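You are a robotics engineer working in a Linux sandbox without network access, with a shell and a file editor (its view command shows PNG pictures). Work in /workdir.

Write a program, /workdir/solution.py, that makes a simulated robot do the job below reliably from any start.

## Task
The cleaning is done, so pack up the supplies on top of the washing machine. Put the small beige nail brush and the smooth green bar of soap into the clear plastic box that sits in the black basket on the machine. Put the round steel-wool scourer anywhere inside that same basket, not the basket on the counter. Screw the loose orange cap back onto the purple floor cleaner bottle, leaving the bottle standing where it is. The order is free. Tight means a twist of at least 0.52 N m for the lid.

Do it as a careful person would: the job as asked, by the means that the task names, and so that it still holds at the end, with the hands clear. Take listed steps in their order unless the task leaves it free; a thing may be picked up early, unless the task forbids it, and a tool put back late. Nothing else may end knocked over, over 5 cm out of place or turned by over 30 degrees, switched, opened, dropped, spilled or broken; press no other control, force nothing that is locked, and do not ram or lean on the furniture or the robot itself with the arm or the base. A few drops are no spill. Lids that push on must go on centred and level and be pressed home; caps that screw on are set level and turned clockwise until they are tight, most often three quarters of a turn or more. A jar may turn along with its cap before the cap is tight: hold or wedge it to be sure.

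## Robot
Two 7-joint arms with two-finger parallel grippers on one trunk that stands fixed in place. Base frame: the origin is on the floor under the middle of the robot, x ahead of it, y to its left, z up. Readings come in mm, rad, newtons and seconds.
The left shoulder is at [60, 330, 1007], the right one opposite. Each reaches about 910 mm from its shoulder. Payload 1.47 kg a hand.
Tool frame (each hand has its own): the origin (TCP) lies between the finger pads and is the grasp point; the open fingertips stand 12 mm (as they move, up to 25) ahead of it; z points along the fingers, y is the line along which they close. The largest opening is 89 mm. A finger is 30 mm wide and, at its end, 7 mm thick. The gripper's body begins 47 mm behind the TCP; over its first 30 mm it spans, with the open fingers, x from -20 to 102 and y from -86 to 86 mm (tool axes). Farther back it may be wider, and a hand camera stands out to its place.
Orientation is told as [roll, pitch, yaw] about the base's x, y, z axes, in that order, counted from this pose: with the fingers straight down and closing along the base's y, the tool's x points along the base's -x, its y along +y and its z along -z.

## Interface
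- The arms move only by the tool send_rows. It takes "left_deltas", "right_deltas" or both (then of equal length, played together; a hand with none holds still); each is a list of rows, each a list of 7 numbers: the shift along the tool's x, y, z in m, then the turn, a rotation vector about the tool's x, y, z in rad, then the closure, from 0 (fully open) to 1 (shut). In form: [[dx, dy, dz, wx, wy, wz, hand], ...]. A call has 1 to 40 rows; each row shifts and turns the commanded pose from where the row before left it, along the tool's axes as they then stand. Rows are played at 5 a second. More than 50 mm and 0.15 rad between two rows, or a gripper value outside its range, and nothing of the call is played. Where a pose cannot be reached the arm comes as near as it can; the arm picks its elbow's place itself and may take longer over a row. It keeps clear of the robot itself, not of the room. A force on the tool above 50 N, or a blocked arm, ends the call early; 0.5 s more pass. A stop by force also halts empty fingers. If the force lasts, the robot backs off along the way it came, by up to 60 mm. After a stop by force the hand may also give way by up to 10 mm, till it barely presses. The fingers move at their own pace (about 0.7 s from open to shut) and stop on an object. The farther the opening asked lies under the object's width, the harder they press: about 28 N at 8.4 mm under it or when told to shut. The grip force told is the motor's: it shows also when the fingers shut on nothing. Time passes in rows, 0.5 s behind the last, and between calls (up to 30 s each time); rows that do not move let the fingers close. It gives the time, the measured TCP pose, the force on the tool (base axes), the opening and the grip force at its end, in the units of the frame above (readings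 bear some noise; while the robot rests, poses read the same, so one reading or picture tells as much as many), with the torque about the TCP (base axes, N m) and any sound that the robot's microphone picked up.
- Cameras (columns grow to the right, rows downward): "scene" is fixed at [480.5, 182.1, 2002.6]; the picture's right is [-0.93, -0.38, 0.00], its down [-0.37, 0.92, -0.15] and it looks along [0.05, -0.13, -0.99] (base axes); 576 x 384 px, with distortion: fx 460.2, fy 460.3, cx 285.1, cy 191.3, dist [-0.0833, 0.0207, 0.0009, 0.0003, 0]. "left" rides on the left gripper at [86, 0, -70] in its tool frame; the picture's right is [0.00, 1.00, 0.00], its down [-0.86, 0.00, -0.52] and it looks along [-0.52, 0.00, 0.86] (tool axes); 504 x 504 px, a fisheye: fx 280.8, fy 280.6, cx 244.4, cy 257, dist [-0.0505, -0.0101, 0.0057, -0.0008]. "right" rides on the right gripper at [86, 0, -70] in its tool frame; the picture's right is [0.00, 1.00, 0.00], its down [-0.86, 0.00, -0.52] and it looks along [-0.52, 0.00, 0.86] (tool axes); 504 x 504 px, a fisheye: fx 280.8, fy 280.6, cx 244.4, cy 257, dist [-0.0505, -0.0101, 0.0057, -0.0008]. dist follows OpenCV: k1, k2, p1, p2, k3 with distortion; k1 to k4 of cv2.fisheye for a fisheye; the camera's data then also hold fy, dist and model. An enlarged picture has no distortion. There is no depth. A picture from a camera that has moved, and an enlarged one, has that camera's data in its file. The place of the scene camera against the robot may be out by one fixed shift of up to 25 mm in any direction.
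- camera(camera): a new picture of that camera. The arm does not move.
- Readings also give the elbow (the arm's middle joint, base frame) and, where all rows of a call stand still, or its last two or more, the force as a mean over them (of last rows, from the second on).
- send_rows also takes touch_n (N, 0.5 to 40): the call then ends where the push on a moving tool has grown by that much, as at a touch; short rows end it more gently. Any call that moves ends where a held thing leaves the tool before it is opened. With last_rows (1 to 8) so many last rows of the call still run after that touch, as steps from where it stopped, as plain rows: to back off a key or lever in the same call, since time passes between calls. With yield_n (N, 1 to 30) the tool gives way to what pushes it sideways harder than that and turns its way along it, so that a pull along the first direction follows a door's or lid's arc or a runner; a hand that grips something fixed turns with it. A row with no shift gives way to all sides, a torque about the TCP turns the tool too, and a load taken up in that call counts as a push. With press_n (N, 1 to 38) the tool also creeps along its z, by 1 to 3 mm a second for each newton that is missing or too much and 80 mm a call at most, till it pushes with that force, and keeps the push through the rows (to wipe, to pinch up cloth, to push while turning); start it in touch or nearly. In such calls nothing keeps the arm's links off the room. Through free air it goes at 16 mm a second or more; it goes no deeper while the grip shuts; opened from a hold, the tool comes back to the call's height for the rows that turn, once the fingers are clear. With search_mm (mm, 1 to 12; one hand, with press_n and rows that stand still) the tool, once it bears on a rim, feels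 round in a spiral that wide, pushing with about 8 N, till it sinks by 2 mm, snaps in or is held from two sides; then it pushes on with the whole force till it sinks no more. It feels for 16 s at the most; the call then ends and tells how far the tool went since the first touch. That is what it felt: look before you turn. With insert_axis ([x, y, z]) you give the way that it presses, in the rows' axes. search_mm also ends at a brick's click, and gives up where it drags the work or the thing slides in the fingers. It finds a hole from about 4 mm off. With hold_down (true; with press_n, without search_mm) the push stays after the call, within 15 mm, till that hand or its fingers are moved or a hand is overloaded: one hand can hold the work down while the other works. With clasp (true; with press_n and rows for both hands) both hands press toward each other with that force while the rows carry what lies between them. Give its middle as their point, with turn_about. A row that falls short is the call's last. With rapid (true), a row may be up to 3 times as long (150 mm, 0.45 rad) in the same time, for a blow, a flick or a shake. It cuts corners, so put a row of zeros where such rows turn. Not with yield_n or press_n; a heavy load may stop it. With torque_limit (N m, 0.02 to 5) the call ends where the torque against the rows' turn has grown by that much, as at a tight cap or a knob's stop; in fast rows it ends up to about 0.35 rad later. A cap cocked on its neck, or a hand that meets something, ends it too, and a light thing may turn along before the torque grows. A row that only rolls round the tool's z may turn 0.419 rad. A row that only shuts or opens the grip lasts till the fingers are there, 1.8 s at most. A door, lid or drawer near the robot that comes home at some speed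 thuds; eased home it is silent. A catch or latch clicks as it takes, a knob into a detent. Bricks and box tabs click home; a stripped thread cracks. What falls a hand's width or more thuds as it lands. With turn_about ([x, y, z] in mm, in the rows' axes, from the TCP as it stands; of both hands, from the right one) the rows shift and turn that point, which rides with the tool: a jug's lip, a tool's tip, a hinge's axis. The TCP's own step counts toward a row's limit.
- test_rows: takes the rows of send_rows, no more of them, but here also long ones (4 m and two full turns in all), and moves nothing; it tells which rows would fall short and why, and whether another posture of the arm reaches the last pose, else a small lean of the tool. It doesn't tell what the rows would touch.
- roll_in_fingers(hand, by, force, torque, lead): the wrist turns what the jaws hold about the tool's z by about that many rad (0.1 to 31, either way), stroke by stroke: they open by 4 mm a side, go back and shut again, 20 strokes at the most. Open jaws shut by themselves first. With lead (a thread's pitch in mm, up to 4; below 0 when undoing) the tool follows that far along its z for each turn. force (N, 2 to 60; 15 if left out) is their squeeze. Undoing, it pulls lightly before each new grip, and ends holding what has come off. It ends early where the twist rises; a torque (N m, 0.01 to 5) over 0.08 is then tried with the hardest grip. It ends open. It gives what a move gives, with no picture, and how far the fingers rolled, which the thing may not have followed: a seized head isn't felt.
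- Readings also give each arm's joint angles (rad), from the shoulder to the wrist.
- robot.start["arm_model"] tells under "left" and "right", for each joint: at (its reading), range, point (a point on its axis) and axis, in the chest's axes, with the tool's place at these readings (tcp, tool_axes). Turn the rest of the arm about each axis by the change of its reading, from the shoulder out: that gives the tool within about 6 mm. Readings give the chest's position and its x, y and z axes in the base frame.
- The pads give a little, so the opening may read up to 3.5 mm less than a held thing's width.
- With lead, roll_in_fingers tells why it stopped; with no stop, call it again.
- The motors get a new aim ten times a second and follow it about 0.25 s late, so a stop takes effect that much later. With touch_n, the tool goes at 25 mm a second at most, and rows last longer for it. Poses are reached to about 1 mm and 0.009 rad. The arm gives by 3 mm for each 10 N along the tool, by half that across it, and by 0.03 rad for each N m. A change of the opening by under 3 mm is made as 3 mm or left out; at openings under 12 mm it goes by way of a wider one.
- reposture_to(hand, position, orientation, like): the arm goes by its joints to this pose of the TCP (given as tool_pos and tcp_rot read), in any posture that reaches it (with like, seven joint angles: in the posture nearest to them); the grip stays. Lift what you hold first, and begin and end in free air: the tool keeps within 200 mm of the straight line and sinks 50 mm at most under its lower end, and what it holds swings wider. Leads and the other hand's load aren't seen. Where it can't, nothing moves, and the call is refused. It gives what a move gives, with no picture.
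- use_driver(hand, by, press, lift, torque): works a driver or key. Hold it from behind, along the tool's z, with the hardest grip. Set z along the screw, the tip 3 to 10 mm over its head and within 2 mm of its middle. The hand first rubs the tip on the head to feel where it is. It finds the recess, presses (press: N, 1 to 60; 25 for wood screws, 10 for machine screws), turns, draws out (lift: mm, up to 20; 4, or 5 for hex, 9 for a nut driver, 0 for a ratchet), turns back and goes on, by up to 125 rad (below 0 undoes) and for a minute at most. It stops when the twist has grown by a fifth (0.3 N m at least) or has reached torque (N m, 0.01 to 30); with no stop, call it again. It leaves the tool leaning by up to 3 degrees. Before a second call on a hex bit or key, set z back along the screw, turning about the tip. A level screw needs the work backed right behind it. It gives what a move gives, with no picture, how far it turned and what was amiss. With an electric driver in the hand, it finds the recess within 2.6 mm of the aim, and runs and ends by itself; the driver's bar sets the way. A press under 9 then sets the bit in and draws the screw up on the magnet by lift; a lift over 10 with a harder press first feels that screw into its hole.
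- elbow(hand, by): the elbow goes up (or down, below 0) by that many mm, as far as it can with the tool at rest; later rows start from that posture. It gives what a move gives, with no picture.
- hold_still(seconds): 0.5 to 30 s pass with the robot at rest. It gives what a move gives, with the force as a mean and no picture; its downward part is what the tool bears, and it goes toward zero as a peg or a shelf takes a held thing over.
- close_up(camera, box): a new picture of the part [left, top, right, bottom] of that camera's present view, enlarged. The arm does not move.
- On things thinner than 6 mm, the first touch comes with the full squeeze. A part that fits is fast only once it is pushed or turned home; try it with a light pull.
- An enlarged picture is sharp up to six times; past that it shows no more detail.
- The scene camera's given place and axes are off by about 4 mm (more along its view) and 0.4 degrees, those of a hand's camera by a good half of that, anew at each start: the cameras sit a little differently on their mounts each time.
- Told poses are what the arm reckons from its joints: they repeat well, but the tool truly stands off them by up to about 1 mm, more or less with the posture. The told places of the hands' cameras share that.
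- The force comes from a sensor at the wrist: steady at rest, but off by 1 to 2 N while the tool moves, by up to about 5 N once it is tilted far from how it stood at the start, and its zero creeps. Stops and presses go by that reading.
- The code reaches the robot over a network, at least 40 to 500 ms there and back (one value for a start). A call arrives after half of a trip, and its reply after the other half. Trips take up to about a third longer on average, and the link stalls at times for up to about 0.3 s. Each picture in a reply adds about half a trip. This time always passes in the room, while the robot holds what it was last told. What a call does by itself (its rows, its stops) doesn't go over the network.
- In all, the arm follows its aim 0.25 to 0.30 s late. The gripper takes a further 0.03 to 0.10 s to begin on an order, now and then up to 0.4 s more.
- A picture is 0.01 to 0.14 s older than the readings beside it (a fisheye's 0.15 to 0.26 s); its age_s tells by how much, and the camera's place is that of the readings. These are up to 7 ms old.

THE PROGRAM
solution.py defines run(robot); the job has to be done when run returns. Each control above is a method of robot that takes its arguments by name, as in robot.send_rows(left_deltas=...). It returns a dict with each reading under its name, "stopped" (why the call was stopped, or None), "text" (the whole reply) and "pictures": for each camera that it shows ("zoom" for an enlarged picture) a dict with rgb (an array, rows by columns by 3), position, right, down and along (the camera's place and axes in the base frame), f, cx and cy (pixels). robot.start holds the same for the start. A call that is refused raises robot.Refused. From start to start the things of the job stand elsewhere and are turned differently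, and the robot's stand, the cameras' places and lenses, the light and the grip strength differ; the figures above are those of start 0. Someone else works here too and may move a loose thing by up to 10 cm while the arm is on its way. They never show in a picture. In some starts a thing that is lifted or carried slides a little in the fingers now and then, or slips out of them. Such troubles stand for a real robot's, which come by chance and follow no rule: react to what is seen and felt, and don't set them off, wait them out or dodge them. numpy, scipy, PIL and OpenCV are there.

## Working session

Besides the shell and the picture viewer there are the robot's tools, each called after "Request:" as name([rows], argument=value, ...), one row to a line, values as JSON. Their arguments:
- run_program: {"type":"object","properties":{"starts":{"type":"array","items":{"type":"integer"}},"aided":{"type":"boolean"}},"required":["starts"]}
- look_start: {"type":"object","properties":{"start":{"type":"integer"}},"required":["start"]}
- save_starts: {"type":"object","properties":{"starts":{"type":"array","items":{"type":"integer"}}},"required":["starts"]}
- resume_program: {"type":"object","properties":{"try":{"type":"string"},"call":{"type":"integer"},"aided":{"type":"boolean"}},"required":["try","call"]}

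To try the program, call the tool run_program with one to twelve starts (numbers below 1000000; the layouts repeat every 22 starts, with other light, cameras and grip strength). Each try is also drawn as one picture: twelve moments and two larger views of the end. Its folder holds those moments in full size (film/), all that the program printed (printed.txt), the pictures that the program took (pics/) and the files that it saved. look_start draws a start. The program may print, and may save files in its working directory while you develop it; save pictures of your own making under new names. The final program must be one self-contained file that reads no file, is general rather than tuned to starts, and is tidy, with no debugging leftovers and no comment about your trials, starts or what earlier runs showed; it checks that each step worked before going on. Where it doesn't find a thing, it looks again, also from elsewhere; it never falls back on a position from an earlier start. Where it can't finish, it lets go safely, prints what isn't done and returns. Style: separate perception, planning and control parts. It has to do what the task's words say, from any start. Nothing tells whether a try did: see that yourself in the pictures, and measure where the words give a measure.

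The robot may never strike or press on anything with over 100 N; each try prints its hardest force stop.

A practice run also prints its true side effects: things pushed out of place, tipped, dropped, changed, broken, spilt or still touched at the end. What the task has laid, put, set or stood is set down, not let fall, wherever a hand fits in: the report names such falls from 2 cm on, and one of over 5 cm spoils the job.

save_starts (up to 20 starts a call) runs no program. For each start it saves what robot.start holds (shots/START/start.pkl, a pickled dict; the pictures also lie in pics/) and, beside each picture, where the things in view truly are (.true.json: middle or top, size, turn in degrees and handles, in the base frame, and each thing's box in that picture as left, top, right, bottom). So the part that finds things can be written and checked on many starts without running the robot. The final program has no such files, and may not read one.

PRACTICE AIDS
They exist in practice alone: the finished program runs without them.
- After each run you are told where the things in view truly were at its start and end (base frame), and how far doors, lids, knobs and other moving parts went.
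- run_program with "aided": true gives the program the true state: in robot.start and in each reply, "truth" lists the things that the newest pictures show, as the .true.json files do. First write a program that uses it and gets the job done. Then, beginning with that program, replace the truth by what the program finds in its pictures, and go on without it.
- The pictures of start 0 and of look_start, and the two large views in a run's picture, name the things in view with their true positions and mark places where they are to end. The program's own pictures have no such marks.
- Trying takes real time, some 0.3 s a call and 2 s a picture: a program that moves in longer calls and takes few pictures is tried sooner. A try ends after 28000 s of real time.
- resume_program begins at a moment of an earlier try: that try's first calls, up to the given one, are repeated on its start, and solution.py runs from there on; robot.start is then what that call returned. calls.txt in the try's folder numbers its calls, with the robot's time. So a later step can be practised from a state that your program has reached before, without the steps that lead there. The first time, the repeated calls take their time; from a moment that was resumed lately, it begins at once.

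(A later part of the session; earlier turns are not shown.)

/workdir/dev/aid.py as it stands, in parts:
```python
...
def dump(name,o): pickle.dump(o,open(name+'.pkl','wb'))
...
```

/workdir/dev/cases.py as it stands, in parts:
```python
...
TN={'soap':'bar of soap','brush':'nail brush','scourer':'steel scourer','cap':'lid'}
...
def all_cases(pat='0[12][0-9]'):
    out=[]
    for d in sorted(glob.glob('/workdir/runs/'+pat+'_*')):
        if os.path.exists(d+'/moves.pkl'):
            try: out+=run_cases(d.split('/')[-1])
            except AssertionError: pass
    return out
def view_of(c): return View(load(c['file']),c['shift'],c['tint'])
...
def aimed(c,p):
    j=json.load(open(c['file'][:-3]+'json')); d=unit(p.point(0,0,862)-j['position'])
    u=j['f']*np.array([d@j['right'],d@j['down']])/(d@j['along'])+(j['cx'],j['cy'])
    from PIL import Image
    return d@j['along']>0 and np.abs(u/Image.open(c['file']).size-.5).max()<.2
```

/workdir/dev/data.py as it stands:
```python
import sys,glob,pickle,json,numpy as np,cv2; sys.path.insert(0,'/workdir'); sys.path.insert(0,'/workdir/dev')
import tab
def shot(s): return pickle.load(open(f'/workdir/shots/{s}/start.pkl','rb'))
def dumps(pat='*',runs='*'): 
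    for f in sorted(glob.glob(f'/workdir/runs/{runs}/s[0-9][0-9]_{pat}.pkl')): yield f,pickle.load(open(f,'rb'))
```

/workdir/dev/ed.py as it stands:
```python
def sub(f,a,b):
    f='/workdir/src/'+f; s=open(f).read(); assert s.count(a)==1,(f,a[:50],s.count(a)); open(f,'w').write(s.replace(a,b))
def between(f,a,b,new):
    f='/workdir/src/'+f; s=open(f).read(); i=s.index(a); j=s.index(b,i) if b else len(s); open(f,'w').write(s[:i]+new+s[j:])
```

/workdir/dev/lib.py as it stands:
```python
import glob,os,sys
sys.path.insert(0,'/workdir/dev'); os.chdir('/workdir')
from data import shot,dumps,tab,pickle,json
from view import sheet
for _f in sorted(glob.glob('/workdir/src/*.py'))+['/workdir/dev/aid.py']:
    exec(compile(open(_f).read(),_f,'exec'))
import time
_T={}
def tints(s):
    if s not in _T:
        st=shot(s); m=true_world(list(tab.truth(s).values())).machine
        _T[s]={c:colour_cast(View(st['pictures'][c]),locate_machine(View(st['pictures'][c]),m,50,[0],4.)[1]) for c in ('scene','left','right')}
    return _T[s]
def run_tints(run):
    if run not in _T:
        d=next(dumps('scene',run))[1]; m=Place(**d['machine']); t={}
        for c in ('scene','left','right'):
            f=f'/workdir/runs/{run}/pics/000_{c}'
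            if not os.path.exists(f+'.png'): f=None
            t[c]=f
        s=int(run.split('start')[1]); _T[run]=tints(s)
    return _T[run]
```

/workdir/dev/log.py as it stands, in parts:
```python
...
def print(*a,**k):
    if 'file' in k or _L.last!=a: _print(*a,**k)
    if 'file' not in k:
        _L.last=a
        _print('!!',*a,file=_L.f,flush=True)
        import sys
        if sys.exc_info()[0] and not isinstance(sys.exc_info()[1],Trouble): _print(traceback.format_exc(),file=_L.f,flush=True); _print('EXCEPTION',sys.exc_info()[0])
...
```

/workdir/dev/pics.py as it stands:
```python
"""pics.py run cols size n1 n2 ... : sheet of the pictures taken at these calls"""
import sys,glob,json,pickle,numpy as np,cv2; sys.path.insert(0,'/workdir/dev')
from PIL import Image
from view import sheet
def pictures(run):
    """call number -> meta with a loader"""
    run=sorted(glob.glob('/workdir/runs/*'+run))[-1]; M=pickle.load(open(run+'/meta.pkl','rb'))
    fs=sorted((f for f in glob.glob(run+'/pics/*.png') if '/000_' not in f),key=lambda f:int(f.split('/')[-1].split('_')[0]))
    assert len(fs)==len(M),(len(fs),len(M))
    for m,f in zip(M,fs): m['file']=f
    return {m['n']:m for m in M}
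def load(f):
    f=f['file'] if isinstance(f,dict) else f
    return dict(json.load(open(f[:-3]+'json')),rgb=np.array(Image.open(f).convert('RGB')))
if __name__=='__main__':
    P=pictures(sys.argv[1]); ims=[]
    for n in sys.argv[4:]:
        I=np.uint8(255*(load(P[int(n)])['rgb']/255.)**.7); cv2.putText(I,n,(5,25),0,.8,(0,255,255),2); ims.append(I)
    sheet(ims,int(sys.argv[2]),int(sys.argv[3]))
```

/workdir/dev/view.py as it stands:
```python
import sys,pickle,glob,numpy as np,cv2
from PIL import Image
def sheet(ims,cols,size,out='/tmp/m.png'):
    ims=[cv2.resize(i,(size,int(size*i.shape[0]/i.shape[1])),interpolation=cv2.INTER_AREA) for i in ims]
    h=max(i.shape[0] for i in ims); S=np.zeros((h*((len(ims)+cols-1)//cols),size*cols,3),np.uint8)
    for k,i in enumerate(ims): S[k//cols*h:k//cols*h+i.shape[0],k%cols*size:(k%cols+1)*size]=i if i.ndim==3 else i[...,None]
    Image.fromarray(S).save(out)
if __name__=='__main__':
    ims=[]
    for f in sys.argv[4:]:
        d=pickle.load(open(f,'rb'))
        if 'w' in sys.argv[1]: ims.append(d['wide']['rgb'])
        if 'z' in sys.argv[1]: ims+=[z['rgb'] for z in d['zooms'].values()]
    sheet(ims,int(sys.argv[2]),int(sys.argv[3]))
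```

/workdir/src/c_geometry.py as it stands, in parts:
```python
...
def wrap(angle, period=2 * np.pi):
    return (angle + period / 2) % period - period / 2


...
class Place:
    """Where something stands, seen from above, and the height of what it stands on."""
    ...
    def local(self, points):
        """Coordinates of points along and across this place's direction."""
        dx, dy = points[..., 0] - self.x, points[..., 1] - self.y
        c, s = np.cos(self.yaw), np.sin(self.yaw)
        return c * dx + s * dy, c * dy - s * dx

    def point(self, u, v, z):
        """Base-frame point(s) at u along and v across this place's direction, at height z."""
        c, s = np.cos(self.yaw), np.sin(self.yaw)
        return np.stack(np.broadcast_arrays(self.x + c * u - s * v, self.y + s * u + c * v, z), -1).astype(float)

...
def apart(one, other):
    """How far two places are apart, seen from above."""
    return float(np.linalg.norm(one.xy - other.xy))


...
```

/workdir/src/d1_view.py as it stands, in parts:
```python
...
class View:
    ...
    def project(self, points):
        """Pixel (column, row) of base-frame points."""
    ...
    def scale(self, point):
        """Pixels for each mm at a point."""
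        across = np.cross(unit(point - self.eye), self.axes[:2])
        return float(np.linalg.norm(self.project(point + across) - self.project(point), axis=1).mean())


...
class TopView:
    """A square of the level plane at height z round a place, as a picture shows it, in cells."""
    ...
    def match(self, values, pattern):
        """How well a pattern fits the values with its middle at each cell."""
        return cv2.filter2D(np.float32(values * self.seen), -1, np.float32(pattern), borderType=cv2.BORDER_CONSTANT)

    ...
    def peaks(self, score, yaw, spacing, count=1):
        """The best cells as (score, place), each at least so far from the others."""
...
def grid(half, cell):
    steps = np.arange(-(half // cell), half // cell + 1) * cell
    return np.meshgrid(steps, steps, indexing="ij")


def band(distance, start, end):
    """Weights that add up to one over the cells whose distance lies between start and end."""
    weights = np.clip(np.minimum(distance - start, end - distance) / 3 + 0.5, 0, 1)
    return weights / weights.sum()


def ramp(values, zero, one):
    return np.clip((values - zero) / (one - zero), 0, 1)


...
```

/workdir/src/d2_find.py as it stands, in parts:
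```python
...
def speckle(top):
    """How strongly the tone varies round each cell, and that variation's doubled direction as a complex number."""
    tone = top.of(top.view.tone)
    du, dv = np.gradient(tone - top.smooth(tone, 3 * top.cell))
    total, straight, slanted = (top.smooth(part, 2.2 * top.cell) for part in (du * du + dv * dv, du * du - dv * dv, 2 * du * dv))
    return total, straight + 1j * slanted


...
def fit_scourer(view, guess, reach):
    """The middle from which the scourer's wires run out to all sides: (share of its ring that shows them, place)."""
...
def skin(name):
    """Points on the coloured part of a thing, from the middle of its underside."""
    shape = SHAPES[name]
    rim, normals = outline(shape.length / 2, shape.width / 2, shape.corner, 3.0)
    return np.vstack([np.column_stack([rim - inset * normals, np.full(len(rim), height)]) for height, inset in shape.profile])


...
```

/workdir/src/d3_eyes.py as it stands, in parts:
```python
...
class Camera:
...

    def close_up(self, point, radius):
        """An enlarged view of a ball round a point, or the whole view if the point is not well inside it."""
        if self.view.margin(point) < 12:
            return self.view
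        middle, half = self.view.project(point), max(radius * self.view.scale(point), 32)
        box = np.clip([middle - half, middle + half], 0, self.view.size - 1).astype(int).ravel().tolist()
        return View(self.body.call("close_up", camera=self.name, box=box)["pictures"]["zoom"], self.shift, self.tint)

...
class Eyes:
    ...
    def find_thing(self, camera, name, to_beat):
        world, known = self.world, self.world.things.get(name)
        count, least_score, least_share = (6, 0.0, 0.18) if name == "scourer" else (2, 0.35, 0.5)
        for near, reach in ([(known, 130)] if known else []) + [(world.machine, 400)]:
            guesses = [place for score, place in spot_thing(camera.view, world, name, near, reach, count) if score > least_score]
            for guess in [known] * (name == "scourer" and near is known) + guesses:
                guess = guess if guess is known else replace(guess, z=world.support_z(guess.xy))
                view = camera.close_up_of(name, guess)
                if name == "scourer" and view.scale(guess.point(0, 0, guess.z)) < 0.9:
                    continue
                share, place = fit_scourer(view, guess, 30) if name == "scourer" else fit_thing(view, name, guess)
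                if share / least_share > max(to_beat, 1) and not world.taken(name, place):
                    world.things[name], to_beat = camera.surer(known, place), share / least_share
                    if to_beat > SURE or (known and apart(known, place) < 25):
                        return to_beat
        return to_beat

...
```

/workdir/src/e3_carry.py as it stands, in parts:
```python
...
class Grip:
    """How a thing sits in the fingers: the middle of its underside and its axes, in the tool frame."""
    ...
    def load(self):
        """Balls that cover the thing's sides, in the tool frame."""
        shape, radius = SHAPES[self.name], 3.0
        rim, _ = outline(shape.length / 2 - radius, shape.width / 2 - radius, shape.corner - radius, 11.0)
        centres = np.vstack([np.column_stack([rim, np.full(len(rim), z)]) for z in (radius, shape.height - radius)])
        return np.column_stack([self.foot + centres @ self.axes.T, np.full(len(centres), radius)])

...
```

View /tmp/m.png

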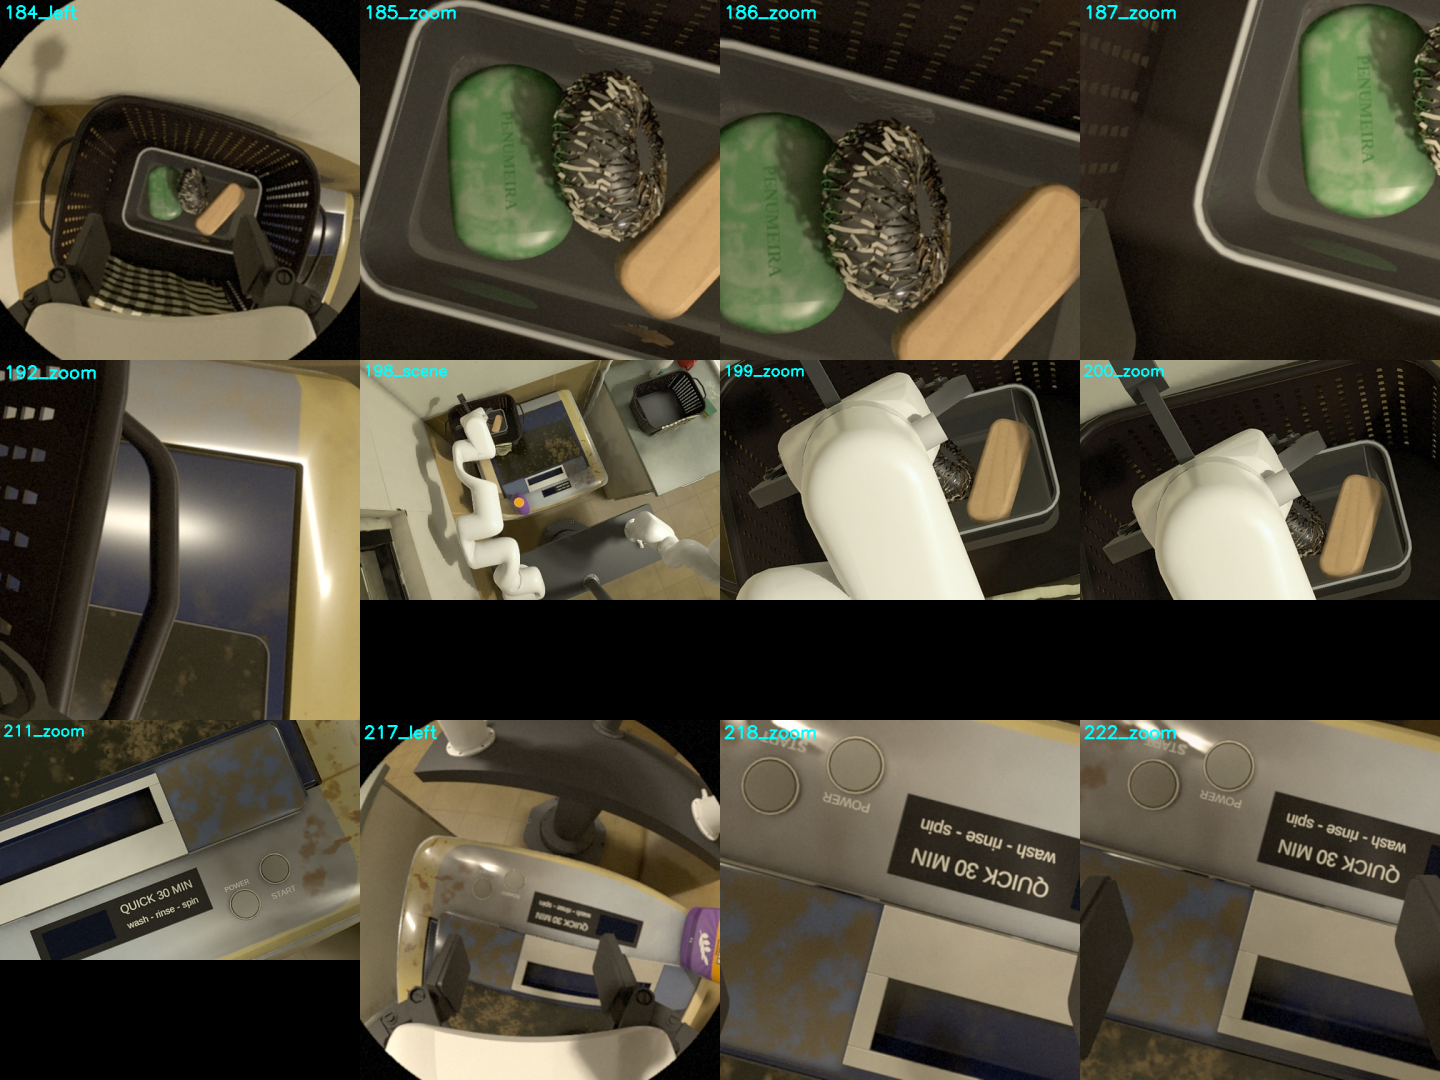

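```bash
cd /workdir/dev && export OMP_NUM_THREADS=1 && cat d16.py | head -30; cat > d30.py <<'E'
from cases import *
from view import sheet
C=all_cases('024'); print(len(C))
seen=set(); ims=[]
for name in ('cap','brush'):
  for c in C:
    t=c['truth'].get(TN[name])
    if not t or c['c']!='close_up' or t['centre'][2]>900 or t['centre'][2]<800 or (t.get('tilt') or 0)<20: continue
    p=Place(*t['centre'][:2]); key=(c['run'],name,c['cam']=='scene')
    if aimed(c,p) and key not in seen:
        seen.add(key); print(c['run'],c['n'],c['cam'],t)
        I=np.uint8(255*(load(c['file'])['rgb']/255.)**.7); cv2.putText(I,'%s %d %s'%(c['run'][-3:],c['n'],t.get('tilt')),(5,25),0,.8,(0,255,255),2); ims.append(I)
sheet(ims,5,290)
E
python3 d30.py | cut -c1-260
```

```text
from lib import *
from pics import pictures,load
def run_eyes(run):
    d=sorted(glob.glob('/workdir/runs/*'+run))[-1]
    class B: readings={'pictures':{c:load(f'{d}/pics/000_{c}.png') for c in CAMERAS}}
    return Eyes(B)
if __name__=='__main__':
  out=[]
  for run in sys.argv[1:]:
    e=run_eyes(run); P=pictures(run); last=None; T={}
    for n,m in P.items():
        for t in m['truth'] or []: T[t['name']]=t
        if m['c']!='camera' or 'clear box' not in T: continue
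        c=e.cameras[m['k']['camera']]; v=View(load(m),c.shift,c.tint); tb=true_of(T.values(),'box')
        if c.name!='scene' and n%2 and np.hypot(*(v.eye[:2]-tb.xy))>200: continue
        s0,b0=fit_box(v,tb.shifted(3,-3,.02))
        row=[run,n,c.name,s0,apart(b0,tb),np.hypot(*(v.eye[:2]-tb.xy)),v.eye[2]]
        F=[fit_box(v,g) for g in spot_box(v,e.world.machine,330,np.radians(np.arange(0,180,4)),4)]
        ok=lambda b:apart(b,tb)<20 and abs(twist(b,tb))<.12
        row+=[max([s for s,b in F if ok(b)],default=-1),max([s for s,b in F if not ok(b)],default=0),max([(s,apart(b,tb)) for s,b in F if not ok(b)],default=(0,0))[1],[ok(b) for s,b in F+[(0,tb)]].index(True)]
        out.append(row)
  pickle.dump(out,open('/tmp/box_%s.pkl'%sys.argv[1],'wb'))
1652
024_start152 40 left {'name': 'lid', 'centre': [640.0, 27.0, 870.0], 'size': [40.0, 40.0, 24.0], 'yaw': 7.0, 'tilt': 90, 'foot_top_z': [843.0, 896.0]}
024_start152 44 scene {'name': 'lid', 'centre': [640.0, 27.0, 870.0], 'size': [40.0, 40.0, 24.0], 'yaw': 7.0, 'tilt': 90, 'foot_top_z': [843.0, 896.0]}
024_start156 39 left {'name': 'lid', 'centre': [540.0, -5.0, 861.0], 'size': [40.0, 40.0, 24.0], 'yaw': 125.0, 'tilt': 149, 'foot_top_z': [837.0, 886.0]}
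024_start156 233 scene {'name': 'lid', 'centre': [540.0, -5.0, 861.0], 'size': [40.0, 40.0, 24.0], 'yaw': 125.0, 'tilt': 149, 'foot_top_z': [837.0, 886.0]}
024_start158 32 left {'name': 'lid', 'centre': [545.0, 30.0, 865.0], 'size': [40.0, 40.0, 24.0], 'yaw': -135.0, 'tilt': 171, 'foot_top_z': [849.0, 881.0]}
024_start160 32 left {'name': 'lid', 'centre': [539.0, 64.0, 861.0], 'size': [40.0, 40.0, 24.0], 'yaw': -35.0, 'tilt': 41, 'foot_top_z': [835.0, 888.0]}
024_start160 36 scene {'name': 'lid', 'centre': [539.0, 64.0, 861.0], 'size': [40.0, 40.0, 24.0], 'yaw': -35.0, 'tilt': 41, 'foot_top_z': [835.0, 888.0]}
024_start162 46 scene {'name': 'lid', 'centre': [555.0, 151.0, 868.0], 'size': [40.0, 40.0, 24.0], 'yaw': -51.0, 'tilt': 180, 'foot_top_z': [856.0, 880.0]}
024_start162 48 left {'name': 'lid', 'centre': [555.0, 151.0, 868.0], 'size': [40.0, 40.0, 24.0], 'yaw': -51.0, 'tilt': 180, 'foot_top_z': [856.0, 880.0]}
024_start156 143 right {'name': 'nail brush', 'centre': [680.0, -191.0, 867.0], 'size': [95.0, 36.0, 34.0], 'yaw': 109.0, 'tilt': 180, 'foot_top_z': [850.0, 884.0]}
024_start156 154 scene {'name': 'nail brush', 'centre': [680.0, -191.0, 867.0], 'size': [95.0, 36.0, 34.0], 'yaw': 109.0, 'tilt': 180, 'foot_top_z': [850.0, 884.0]}
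024_start158 261 left {'name': 'nail brush', 'centre': [769.0, -192.0, 868.0], 'size': [95.0, 36.0, 34.0], 'yaw': 169.0, 'tilt': 90, 'foot_top_z': [850.0, 886.0]}
024_start158 266 scene {'name': 'nail brush', 'centre': [769.0, -192.0, 868.0], 'size': [95.0, 36.0, 34.0], 'yaw': 169.0, 'tilt': 90, 'foot_top_z': [850.0, 886.0]}
024_start160 149 right {'name': 'nail brush', 'centre': [814.0, -193.0, 868.0], 'size': [95.0, 36.0, 34.0], 'yaw': 79.0, 'tilt': 90, 'foot_top_z': [850.0, 886.0]}
024_start160 152 scene {'name': 'nail brush', 'centre': [814.0, -193.0, 868.0], 'size': [95.0, 36.0, 34.0], 'yaw': 79.0, 'tilt': 90, 'foot_top_z': [850.0, 886.0]}
024_start162 274 right {'name': 'nail brush', 'centre': [1026.0, -66.0, 858.0], 'size': [95.0, 36.0, 34.0], 'yaw': 90.0, 'tilt': 126, 'foot_top_z': [834.0, 883.0]}
```

View /tmp/m.png

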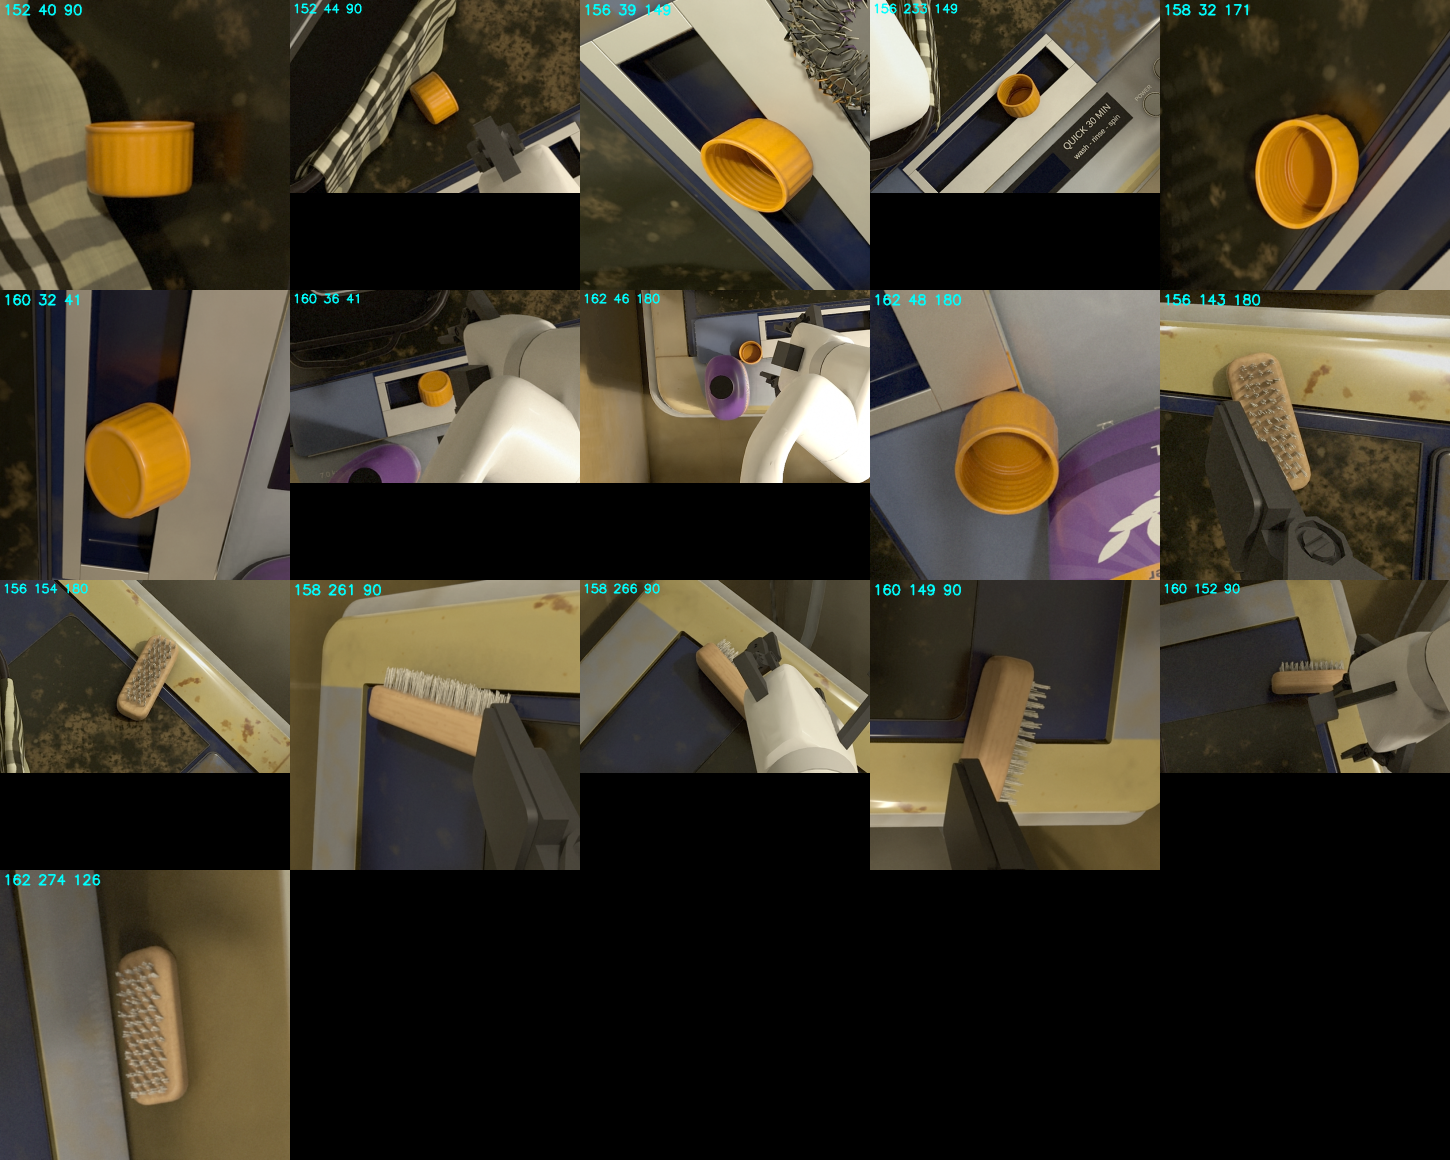

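```bash
cd /workdir
cd dev && cat lib.py | head -20; export OMP_NUM_THREADS=1; cat > d31.py <<'E'
from cases import *
import lib
def parts(view,guess,reach=30):
    top = TopView(view, guess, reach + 40, guess.z + 29, max(0.5, 0.9 / view.scale(guess.point(0, 0, guess.z))))
    s,p=fit_scourer(view,guess,reach)
    total,direction=speckle(top); u,v=p.local(top.points); r=np.hypot(u,v); m=(r>10)&(r<30)&top.seen
    if not m.any(): return None
    e=np.sqrt(total[m]); rough=np.sqrt(np.maximum(total-np.abs(direction),0))[m]
    return s,p,np.percentile(e,25),np.percentile(e,50),np.percentile(rough,25),np.percentile(rough,50)
if __name__=='__main__':
  out=[]; rng=np.random.default_rng(0)
  for c in all_cases('02[1-4]'):
    if c['c']!='close_up': continue
    t=c['truth'].get('steel scourer'); j=json.load(open(c['file'][:-3]+'json'))
    pos=t and t['centre'][2]<912 and aimed(c,Place(*t['centre'][:2]))
    if not pos and rng.random()>.35: continue
    v=view_of(c)
    if pos: g=Place(t['centre'][0]+3,t['centre'][1]-3,0,t['centre'][2]-17)
    else:
        d=np.r_[(v.size/2-v.middle)/v.focal,1]@v.axes; q=v.eye+d*(870-v.eye[2])/d[2]; g=Place(*(q[:2]+rng.normal(0,20,2)))
        if d[2]>-.4 or t and np.hypot(*(g.xy-t['centre'][:2]))<80: continue
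    sc=v.scale(g.point(0,0,g.z))
    if sc<.9: continue
    r=parts(v,g)
    if r: out.append(dict(run=c['run'],n=c['n'],cam=c['cam'],pos=bool(pos),sc=sc,s=r[0],err=apart(r[1],Place(*t['centre'][:2])) if pos else 0,f=r[2:],tilt=t.get('tilt') if pos else None,z=g.z,g=vars(g),c=c))
  pickle.dump(out,open('/tmp/sc.pkl','wb'))
E
time python3 d31.py; python3 - <<'E'
import pickle,numpy as np
np.set_printoptions(precision=3,suppress=True,linewidth=200)
O=pickle.load(open('/tmp/sc.pkl','rb'))
for lab,S in(('pos good',[o for o in O if o['pos'] and o['s']>.18 and o['err']<14]),('pos weak',[o for o in O if o['pos'] and o['s']<=.18]),('neg>.1',[o for o in O if not o['pos'] and o['s']>.1]),('neg',[o for o in O if not o['pos']])):
    print(lab,len(S)); A=np.array([[o['s'],*o['f']] for o in S]); print(np.percentile(A,[0,2,10,50,90,98,100],axis=0).T)
E
```

```text
import glob,os,sys
sys.path.insert(0,'/workdir/dev'); os.chdir('/workdir')
from data import shot,dumps,tab,pickle,json
from view import sheet
for _f in sorted(glob.glob('/workdir/src/*.py'))+['/workdir/dev/aid.py']:
    exec(compile(open(_f).read(),_f,'exec'))
import time
_T={}
def tints(s):
    if s not in _T:
        st=shot(s); m=true_world(list(tab.truth(s).values())).machine
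        _T[s]={c:colour_cast(View(st['pictures'][c]),locate_machine(View(st['pictures'][c]),m,50,[0],4.)[1]) for c in ('scene','left','right')}
    return _T[s]
def run_tints(run):
    if run not in _T:
        d=next(dumps('scene',run))[1]; m=Place(**d['machine']); t={}
        for c in ('scene','left','right'):
            f=f'/workdir/runs/{run}/pics/000_{c}'
            if not os.path.exists(f+'.png'): f=None
            t[c]=f
pos good 181
[[0.182 0.196 0.222 0.284 0.337 0.352 0.38 ]
 [0.126 0.133 0.145 0.19  0.242 0.291 0.326]
 [0.163 0.177 0.193 0.254 0.326 0.382 0.418]
 [0.071 0.081 0.089 0.113 0.146 0.169 0.192]
 [0.099 0.11  0.121 0.157 0.208 0.229 0.266]]
pos weak 24
[[0.    0.    0.003 0.085 0.141 0.173 0.179]
 [0.004 0.004 0.004 0.012 0.201 0.24  0.256]
 [0.005 0.006 0.016 0.147 0.334 0.353 0.368]
 [0.003 0.003 0.003 0.01  0.125 0.16  0.16 ]
 [0.005 0.005 0.008 0.077 0.213 0.231 0.244]]
neg>.1 152
[[0.1   0.101 0.106 0.13  0.203 0.247 0.263]
 [0.004 0.004 0.007 0.018 0.046 0.081 0.121]
 [0.007 0.011 0.018 0.042 0.104 0.15  0.171]
 [0.003 0.004 0.005 0.011 0.02  0.044 0.049]
 [0.004 0.005 0.008 0.019 0.04  0.07  0.096]]
neg 566
[[0.    0.    0.002 0.063 0.142 0.212 0.263]
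 [0.002 0.004 0.006 0.017 0.045 0.092 0.155]
 [0.004 0.007 0.012 0.03  0.084 0.153 0.239]
 [0.002 0.003 0.004 0.011 0.023 0.048 0.078]
 [0.002 0.004 0.007 0.017 0.045 0.071 0.147]]
real	1m33.827s
user	1m28.835s
sys	0m1.128s
```

```bash
cd /workdir/dev && export OMP_NUM_THREADS=1 && cat ed.py && python3 - <<'E'
from ed import *
between('d2_find.py','def fit_scourer','def skin(name)','''def fit_scourer(view, guess, reach):
    """The middle from which the scourer's dense wires run out to all sides: (share of its ring that shows them, place)."""
    top = TopView(view, guess, reach + 40, guess.z + 29, max(0.5, 0.9 / view.scale(guess.point(0, 0, guess.z))))
    total, direction = speckle(top)
    tangle = ramp(np.sqrt(np.maximum(total - np.abs(direction), 0)), 0.03, 0.07)
    direction /= total + 0.03 ** 2
    u, v = grid(38, top.cell)
    angle, ring = np.arctan2(v, u), band(np.hypot(u, v), 12, 33)
    sectors = []
    for middle in np.arange(6) * np.pi / 3:
        weights = ring * (np.abs(wrap(angle - middle)) < np.pi / 6) * 6
        sectors.append(-top.match(direction.real, weights * np.cos(2 * angle)) - top.match(direction.imag, weights * np.sin(2 * angle)))
    score = np.sort(sectors, 0)[:4].mean(0) * ramp(top.match(tangle, ring), 0.45, 0.75) * (np.hypot(top.u, top.v) < reach)
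    return (top.peaks(score, 0.0, reach) or [(0.0, guess)])[0]


''')
E
sed -n '/^def fit_scourer/,/^def bottle_skin/p' ../src/d2_find.py | tail -14; cat > d32.py <<'E'
from cases import *
O=pickle.load(open('/tmp/sc.pkl','rb')); np.set_printoptions(precision=3,suppress=True,linewidth=200)
for o in O: o['s2'],p=fit_scourer(view_of(o['c']),Place(**o['g']),30)
for lab,S in(('pos good',[o for o in O if o['pos'] and o['s']>.18 and o['err']<14]),('neg',[o for o in O if not o['pos']])):
    print(lab,len(S),np.percentile([o['s2'] for o in S],[0,2,10,50,90,98,100]))
for o in O:
    if o['pos'] and o['s2']<.18 or not o['pos'] and o['s2']>.06: print(o['pos'],o['run'],o['n'],o['cam'],'%.2f %.2f sc %.1f err %.0f'%(o['s'],o['s2'],o['sc'],o['err']),o['tilt'],o['z'],np.array(o['f']))
E
python3 d32.py
```

```text
def sub(f,a,b):
    f='/workdir/src/'+f; s=open(f).read(); assert s.count(a)==1,(f,a[:50],s.count(a)); open(f,'w').write(s.replace(a,b))
def between(f,a,b,new):
    f='/workdir/src/'+f; s=open(f).read(); i=s.index(a); j=s.index(b,i) if b else len(s); open(f,'w').write(s[:i]+new+s[j:])
        weights = ring * (np.abs(wrap(angle - middle)) < np.pi / 6) * 6
        sectors.append(-top.match(direction.real, weights * np.cos(2 * angle)) - top.match(direction.imag, weights * np.sin(2 * angle)))
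    score = np.sort(sectors, 0)[:4].mean(0) * ramp(top.match(tangle, ring), 0.45, 0.75) * (np.hypot(top.u, top.v) < reach)
    return (top.peaks(score, 0.0, reach) or [(0.0, guess)])[0]


def skin(name):
    """Points on the coloured part of a thing, from the middle of its underside."""
    shape = SHAPES[name]
    rim, normals = outline(shape.length / 2, shape.width / 2, shape.corner, 3.0)
    return np.vstack([np.column_stack([rim - inset * normals, np.full(len(rim), height)]) for height, inset in shape.profile])


def bottle_skin(place):
pos good 181 [0.182 0.196 0.222 0.284 0.337 0.352 0.38 ]
neg 566 [0.    0.    0.    0.    0.006 0.039 0.205]
True 021_start115 14 right 0.13 0.13 sc 1.9 err 3 0 850.0 [0.155 0.207 0.084 0.119]
True 021_start115 15 right 0.14 0.14 sc 2.0 err 2 0 850.0 [0.16  0.214 0.086 0.122]
True 021_start115 19 right 0.13 0.13 sc 2.2 err 4 0 850.0 [0.169 0.232 0.091 0.132]
True 021_start115 20 right 0.13 0.13 sc 1.8 err 3 0 850.0 [0.143 0.188 0.077 0.108]
True 021_start115 22 right 0.14 0.14 sc 2.0 err 2 0 850.0 [0.159 0.212 0.085 0.12 ]
True 022_start128 195 scene 0.01 0.00 sc 1.9 err 26 25 885.0 [0.008 0.017 0.006 0.008]
True 022_start128 196 scene 0.00 0.00 sc 1.9 err 4 25 885.0 [0.004 0.005 0.003 0.005]
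True 022_start128 198 scene 0.00 0.00 sc 1.9 err 26 25 885.0 [0.008 0.017 0.006 0.008]
True 022_start128 205 scene 0.01 0.00 sc 1.9 err 26 25 885.0 [0.008 0.016 0.006 0.008]
True 022_start131 45 right 0.07 0.00 sc 1.3 err 11 0 850.0 [0.013 0.041 0.008 0.016]
True 022_start134 165 left 0.18 0.18 sc 3.2 err 10 34 884.0 [0.256 0.368 0.16  0.244]
True 022_start137 19 left 0.17 0.17 sc 1.2 err 1 0 850.0 [0.221 0.274 0.16  0.209]
False 024_start154 284 left 0.08 0.06 sc 2.8 err 0 None 850.0 [0.017 0.048 0.013 0.018]
False 024_start156 6 right 0.11 0.07 sc 2.3 err 0 None 850.0 [0.05  0.111 0.023 0.07 ]
False 024_start156 60 right 0.12 0.07 sc 1.7 err 0 None 850.0 [0.081 0.115 0.022 0.06 ]
False 024_start156 143 right 0.08 0.08 sc 2.3 err 0 None 850.0 [0.071 0.124 0.047 0.078]
True 024_start156 200 left 0.09 0.09 sc 3.1 err 15 52 878.0 [0.196 0.335 0.124 0.212]
True 024_start156 201 left 0.08 0.08 sc 3.5 err 15 52 878.0 [0.201 0.337 0.124 0.215]
True 024_start156 208 left 0.08 0.08 sc 3.5 err 16 52 878.0 [0.201 0.332 0.125 0.214]
True 024_start156 214 scene 0.00 0.00 sc 2.0 err 13 52 878.0 [0.005 0.008 0.004 0.006]
True 024_start156 216 scene 0.00 0.00 sc 2.0 err 20 52 878.0 [0.012 0.034 0.009 0.02 ]
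True 024_start156 226 scene 0.01 0.00 sc 2.0 err 25 52 878.0 [0.012 0.037 0.009 0.023]
False 024_start156 240 scene 0.19 0.15 sc 2.0 err 0 None 850.0 [0.078 0.15  0.046 0.067]
False 024_start156 313 scene 0.14 0.13 sc 2.0 err 0 None 850.0 [0.093 0.168 0.049 0.071]
True 024_start158 390 left 0.09 0.06 sc 3.1 err 20 64 874.0 [0.012 0.152 0.01  0.08 ]
True 024_start158 392 left 0.09 0.05 sc 2.9 err 20 64 874.0 [0.012 0.144 0.01  0.075]
True 024_start158 398 left 0.10 0.05 sc 3.3 err 21 64 874.0 [0.011 0.149 0.009 0.079]
True 024_start158 404 scene 0.08 0.00 sc 2.2 err 15 64 874.0 [0.004 0.027 0.003 0.008]
True 024_start158 405 scene 0.08 0.00 sc 2.2 err 15 64 874.0 [0.004 0.028 0.003 0.008]
True 024_start158 414 scene 0.08 0.00 sc 2.2 err 15 64 874.0 [0.004 0.027 0.003 0.008]
False 024_start160 36 scene 0.21 0.20 sc 1.7 err 0 None 850.0 [0.121 0.171 0.049 0.096]
False 024_start160 301 scene 0.15 0.14 sc 1.7 err 0 None 850.0 [0.105 0.164 0.044 0.089]
False 024_start160 326 scene 0.09 0.07 sc 1.7 err 0 None 850.0 [0.092 0.159 0.033 0.081]
```

```bash
cd /workdir/dev && export OMP_NUM_THREADS=1 && cat > d33.py <<'E'
from cases import *
O=pickle.load(open('/tmp/sc.pkl','rb')); ims=[]
for run,n in (('021_start115',14),('021_start115',19),('022_start137',19),('024_start160',36),('024_start156',240),('024_start160',301),('024_start156',313),('022_start134',165)):
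    o=[o for o in O if o['run']==run and o['n']==n][0]; v=view_of(o['c']); s,p=fit_scourer(v,Place(**o['g']),30)
    I=np.uint8(255*(load(o['c']['file'])['rgb']/255.)**.7); cv2.putText(I,'%s %d %.2f'%(run[-3:],n,s),(5,25),0,.8,(0,255,255),2)
    a=np.linspace(0,6.3,30); cv2.polylines(I,[np.int32(v.project(p.point(33*np.cos(a),33*np.sin(a),p.z+29)))],True,(255,0,0),1); ims.append(I)
sheet(ims,4,360)
E
python3 d33.py; grep -n "scourer" ../runs/021_start115/log.txt | head -20
```

```text
8:    fit_scourer 0.23 (494 -19) 
9:    fit_scourer 0.09 (942 -115) 
10:    fit_scourer 0.07 (563 -174) 
11:    fit_scourer 0.12 (594 -51) 
12:    fit_scourer 0.05 (841 243) 
13:    fit_scourer 0.11 (523 -117) 
14:    find scourer by left #11 (494 -19 0) err (-2 4 0) tilt 0 z 867 
17:    fit_scourer 0.13 (494 -21) 
18:    fit_scourer 0.14 (495 -22) 
19:    fit_scourer 0.05 (523 -141) 
20:    fit_scourer 0.11 (519 95) 
21:    fit_scourer 0.13 (597 -104) 
22:    fit_scourer 0.02 (481 -109) 
23:    fit_scourer 0.09 (519 34) 
24:    fit_scourer 0.04 (848 277) 
25:    fit_scourer 0.14 (494 -21) 
26:    fit_scourer 0.05 (523 -142) 
27:    fit_scourer 0.00 (883 153) 
28:    fit_scourer 0.04 (608 196) 
29:    fit_scourer 0.00 (997 159) 
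```

View /tmp/m.png

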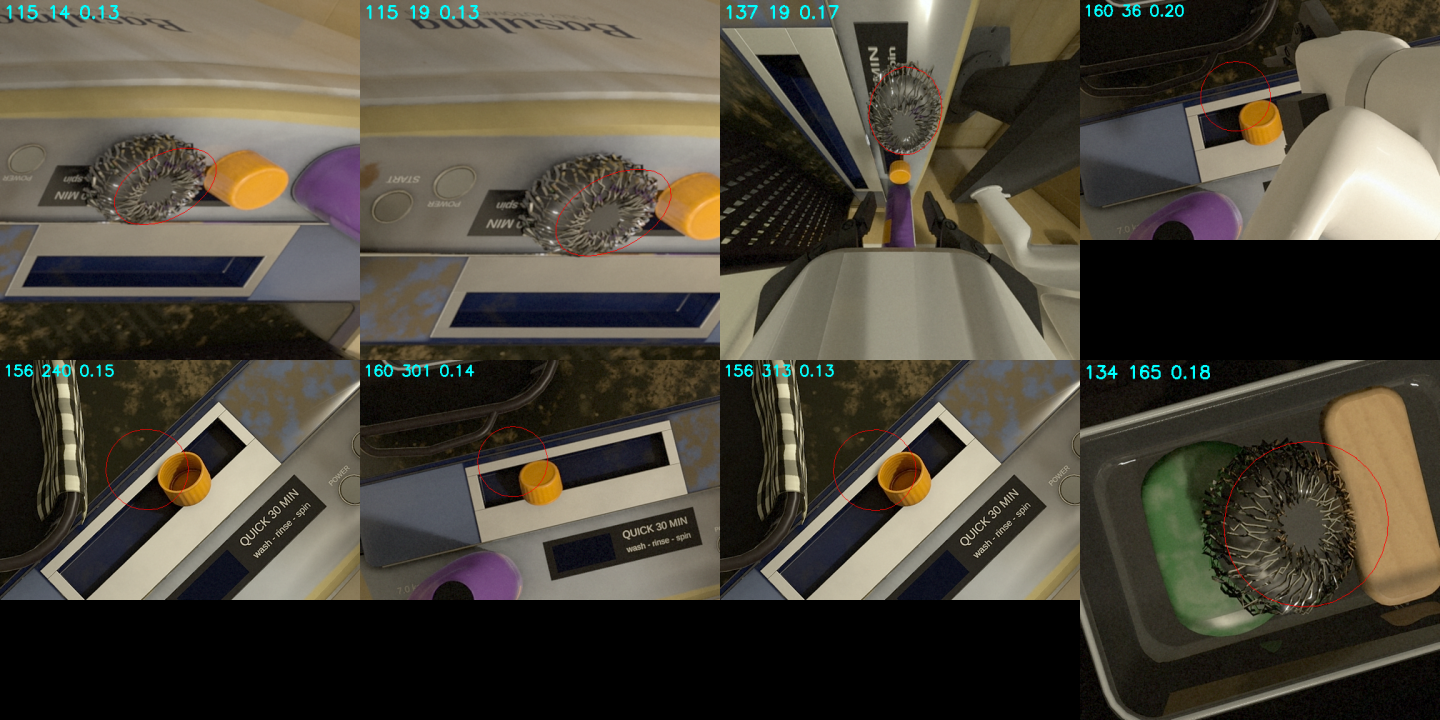

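```bash
cd /workdir/dev && export OMP_NUM_THREADS=1 && python3 - <<'E'
from ed import *
sub('d2_find.py','0)), 0.03, 0.07)','0)), 0.045, 0.085)')
sub('d2_find.py','ring), 0.45, 0.75)','ring), 0.5, 0.8)')
sub('d3_eyes.py','(6, 0.0, 0.18)','(6, 0.0, 0.15)')
E
python3 d32.py | grep -v "^True.* \(25\|52\|64\) "; cat fake.py; cat aid.py
```

```text
pos good 181 [0.181 0.195 0.218 0.284 0.337 0.352 0.38 ]
neg 566 [0.    0.    0.    0.    0.    0.015 0.148]
True 021_start115 14 right 0.13 0.13 sc 1.9 err 3 0 850.0 [0.155 0.207 0.084 0.119]
True 021_start115 15 right 0.14 0.14 sc 2.0 err 2 0 850.0 [0.16  0.214 0.086 0.122]
True 021_start115 19 right 0.13 0.13 sc 2.2 err 4 0 850.0 [0.169 0.232 0.091 0.132]
True 021_start115 20 right 0.13 0.12 sc 1.8 err 3 0 850.0 [0.143 0.188 0.077 0.108]
True 021_start115 22 right 0.14 0.14 sc 2.0 err 2 0 850.0 [0.159 0.212 0.085 0.12 ]
True 022_start131 45 right 0.07 0.00 sc 1.3 err 11 0 850.0 [0.013 0.041 0.008 0.016]
True 022_start134 165 left 0.18 0.18 sc 3.2 err 10 34 884.0 [0.256 0.368 0.16  0.244]
True 022_start137 19 left 0.17 0.17 sc 1.2 err 1 0 850.0 [0.221 0.274 0.16  0.209]
False 024_start160 36 scene 0.21 0.15 sc 1.7 err 0 None 850.0 [0.121 0.171 0.049 0.096]
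False 024_start160 301 scene 0.15 0.09 sc 1.7 err 0 None 850.0 [0.105 0.164 0.044 0.089]
"""Kinematic stand-in for the robot with perfect sight: tests planning and job logic offline.  fake.py [-v] starts"""
import sys; sys.path.insert(0,'/workdir/dev')
from lib import *
import copy
class Fake:
    class Refused(Exception): pass
    def __init__(s,n):
        s.start=shot(n); s.W=true_world(list(tab.truth(n).values()))
        s.arms={h:Arm(s.start,h) for h in HANDS}; s.q={h:np.array(s.start[h+'_joint angles']) for h in HANDS}; s.w=dict.fromkeys(HANDS,88.8); s.held={}; s.t=0; s.screw=0; s.tq=dict.fromkeys(HANDS,0); s.on=None; s.sq={}; s.min=(99,''); s.log=[]
    def reply(s,**k):
        s.t+=1; r=dict(stopped=None,text='',time_s=s.t,pictures={})
        for h in HANDS:
            p,R=s.arms[h].tool(s.q[h]); r.update({h+'_tool_pos':list(p),h+'_tcp_rot':roll_pitch_yaw(R),h+'_joint angles':list(s.q[h]),h+'_gripper_width':s.w[h],h+'_wrist_force':[0,0,0],h+'_ft_torque':[0,0,s.tq[h]],h+'_finger_force':25*(h in s.sq)})
        r.update(k); return r
    def reposture_to(s,hand,position,orientation,like):
        s.q[hand]=np.array(like); s.log.append(hand[0]); return s.reply()
    def send_rows(s,left_deltas=None,right_deltas=None,**o):
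        h,rows=('left',left_deltas) if left_deltas else ('right',right_deltas); a=s.arms[h]; p,R=a.tool(s.q[h]); stop=None
        for r in rows:
            assert np.linalg.norm(r[:3])<=.05 and np.linalg.norm(r[3:6])<=.15
            p=p+R@np.array(r[:3])*1000; R=R@Rotation.from_rotvec(r[3:6]).as_matrix(); q,ok=a.follow(s.q[h][None],p[None],R[None],6); s.q[h]=q[0]
            if not ok[0] or np.any(np.abs(q[0,6])>3.0): print('FAKE: unreachable row',h,p)
            w=88.8*(1-r[6])
            if h in s.sq and w>s.w[h]+1:
                n=s.sq.pop(h); s.tq[h]=0
                if h in s.held:
                    g=s.held.pop(h); f,A=g.thing_pose(p,R)
                    if f[2]>1050: s.on=f
                    else: s.W.things[n]=place_of(f,A,TOP_Z if f[2]<854 else BOX_FLOOR_Z if f[2]<870 else 890.)
            if h not in s.sq:
                s.w[h]=w
                for n,t in list(s.W.things.items()):
                    if w<SHAPES[n].width-(20 if n=='scourer' else 0) and np.linalg.norm(t.point(0,0,t.z+15)-p)<45 and h not in s.sq:
                        A=turn(Z,np.arctan2(R[1,1],R[0,1])-np.pi/2+np.pi*0); g=JOB.hands.intended
                        s.w[h]=SHAPES[n].width-(25 if n=='scourer' else 0); s.sq[h]=n; s.held[h]=g; del s.W.things[n]
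                if h not in s.sq and w<60 and np.linalg.norm(s.W.bottle.xy-p[:2])<50 and p[2]<1030 and abs(R[2,2])<.8 and 'cap' not in s.W.things: s.w[h]=60; s.sq[h]='bottle'
                if h not in s.sq and w<39 and s.on is not None and np.linalg.norm(s.on-p)<45: s.w[h]=39; s.sq[h]='neck'
            if s.sq.get(h)=='neck':
                s.screw+=r[5]; s.tq[h]=s.tq[h]+2*r[5] if s.screw>4.2 else .04
                if s.tq[h]>o.get('torque_limit',9): stop='torque'; break
            if h in s.held and o.get('touch_n'):
                f,_=s.held[h].thing_pose(p,R); n=s.held[h].name
                floor=1081 if f[2]>1050 else TOP_Z if not s.W.in_basket(f[:2]) else 888 if n=='scourer' else 858
                if f[2]<=floor+1: stop='touch'; break
        return s.reply(stopped=stop)
    def hold_still(s,seconds): return s.reply()
def _cal(e): return e.body.robot.W.machine
def _find(e,c,n,b=0):
    W=e.body.robot.W
    if n=='box': e.world.box,e.world.basket=W.box,W.basket
    elif n=='bottle': e.world.bottle=W.bottle
    elif n in W.things: e.world.things[n]=W.things[n]
    else: return 0
    return 2
Eyes.calibrate=_cal; Eyes.find=_find; Camera.look=lambda c:None; Eyes.check_bottle=lambda e:None; Eyes.check_grip=lambda e,h,g:g
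Eyes.aim_cap=lambda e,h,g:e.world.bottle.xy; Eyes.cap_on_neck=lambda e,h:None if e.body.robot.on is None else e.world.bottle
Camera.__init__=lambda c,b,n:None
_pick=Hands.pick
def pick(s,h,g):
    s.intended=g; s.body.robot.log.append(' %s:%s%.0f '%(g.name,h[0],np.degrees(np.arcsin(g.axes[2,0])))); return _pick(s,h,g)
Hands.pick=pick
if __name__=='__main__':
    for n in map(int,sys.argv[1:]):
        f=Fake(n); t=time.time(); JOB=Job(f); left=JOB.work(); print('=====',n,'LEFT',left,'cpu %.0f calls %d'%(time.time()-t,f.t),''.join(f.log),flush=True)


# ---- dev aids
import pickle, time as _time
np.set_printoptions(precision=2, suppress=True, linewidth=160)
NAMES={'soap':'bar of soap','brush':'nail brush','scourer':'steel scourer','cap':'lid','box':'clear box','basket':'spare basket','bottle':'cleaner bottle'}
def true_of(truth,name):
    for t in truth:
        if t['name']==NAMES[name]:
            c=t.get('centre',t.get('top')); return Place(c[0],c[1],np.radians(t['yaw']))
def true_world(truth):
    b=true_of(truth,'brush'); yaw=b.yaw-np.pi/2
    m=Place(b.x,b.y,yaw).shifted(625-690,22+210)
    w=World(m,true_of(truth,'box'),true_of(truth,'basket'),true_of(truth,'bottle'))
    if w.basket.local(w.box.xy)[1]>0: w.basket=w.basket.shifted(0,0,np.pi)
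    for n in SHAPES:
        p=true_of(truth,n)
        if p: w.things[n]=p
    if 'cap' not in w.things: w.things['cap']=m.shifted(400-625,60-22)
    return w
def dump(name,o): pickle.dump(o,open(name+'.pkl','wb'))
def other(h): return 'left' if h=='right' else 'right'
WRISTS=((0,1.4),(0,-.6),(1.5,1.),(-1.5,1.),(2.6,.8),(-2.6,.8))
def goto(body,w,h,p,R,balls=None,wrists=WRISTS,clearance=28):
    sp=Space(w,body.arms[h],body.balls(other(h))); balls=hand_balls(body.width(h)) if balls is None else balls
    i,q=sp.arm.postures(np.array([p],float),np.array([R]),wrists=wrists)
    if not len(q): print('no ik',h,p); return False
    g=sp.arm_gap(q,balls); q=q[g>0]
    if not len(q): print('no clear',h,p,g); return False
    q=q[np.argsort(joint_distance(body.joints(h),q))]
    for c in q[:3]:
        t=_time.time(); r=sp.route(body.joints(h),c,balls,clearance)
        if r is None: print('no route'); continue
        for v in r:
            t0=body.readings['time_s']; q0=body.joints(h); s=body.repose(h,v)
            print('repose',h,s,'dt %.1f'%(body.readings['time_s']-t0),'dq',v-q0,'err',body.joints(h)-v,body.pose(h)[0]-sp.arm.tool(v)[0])
        return True
    return False
```

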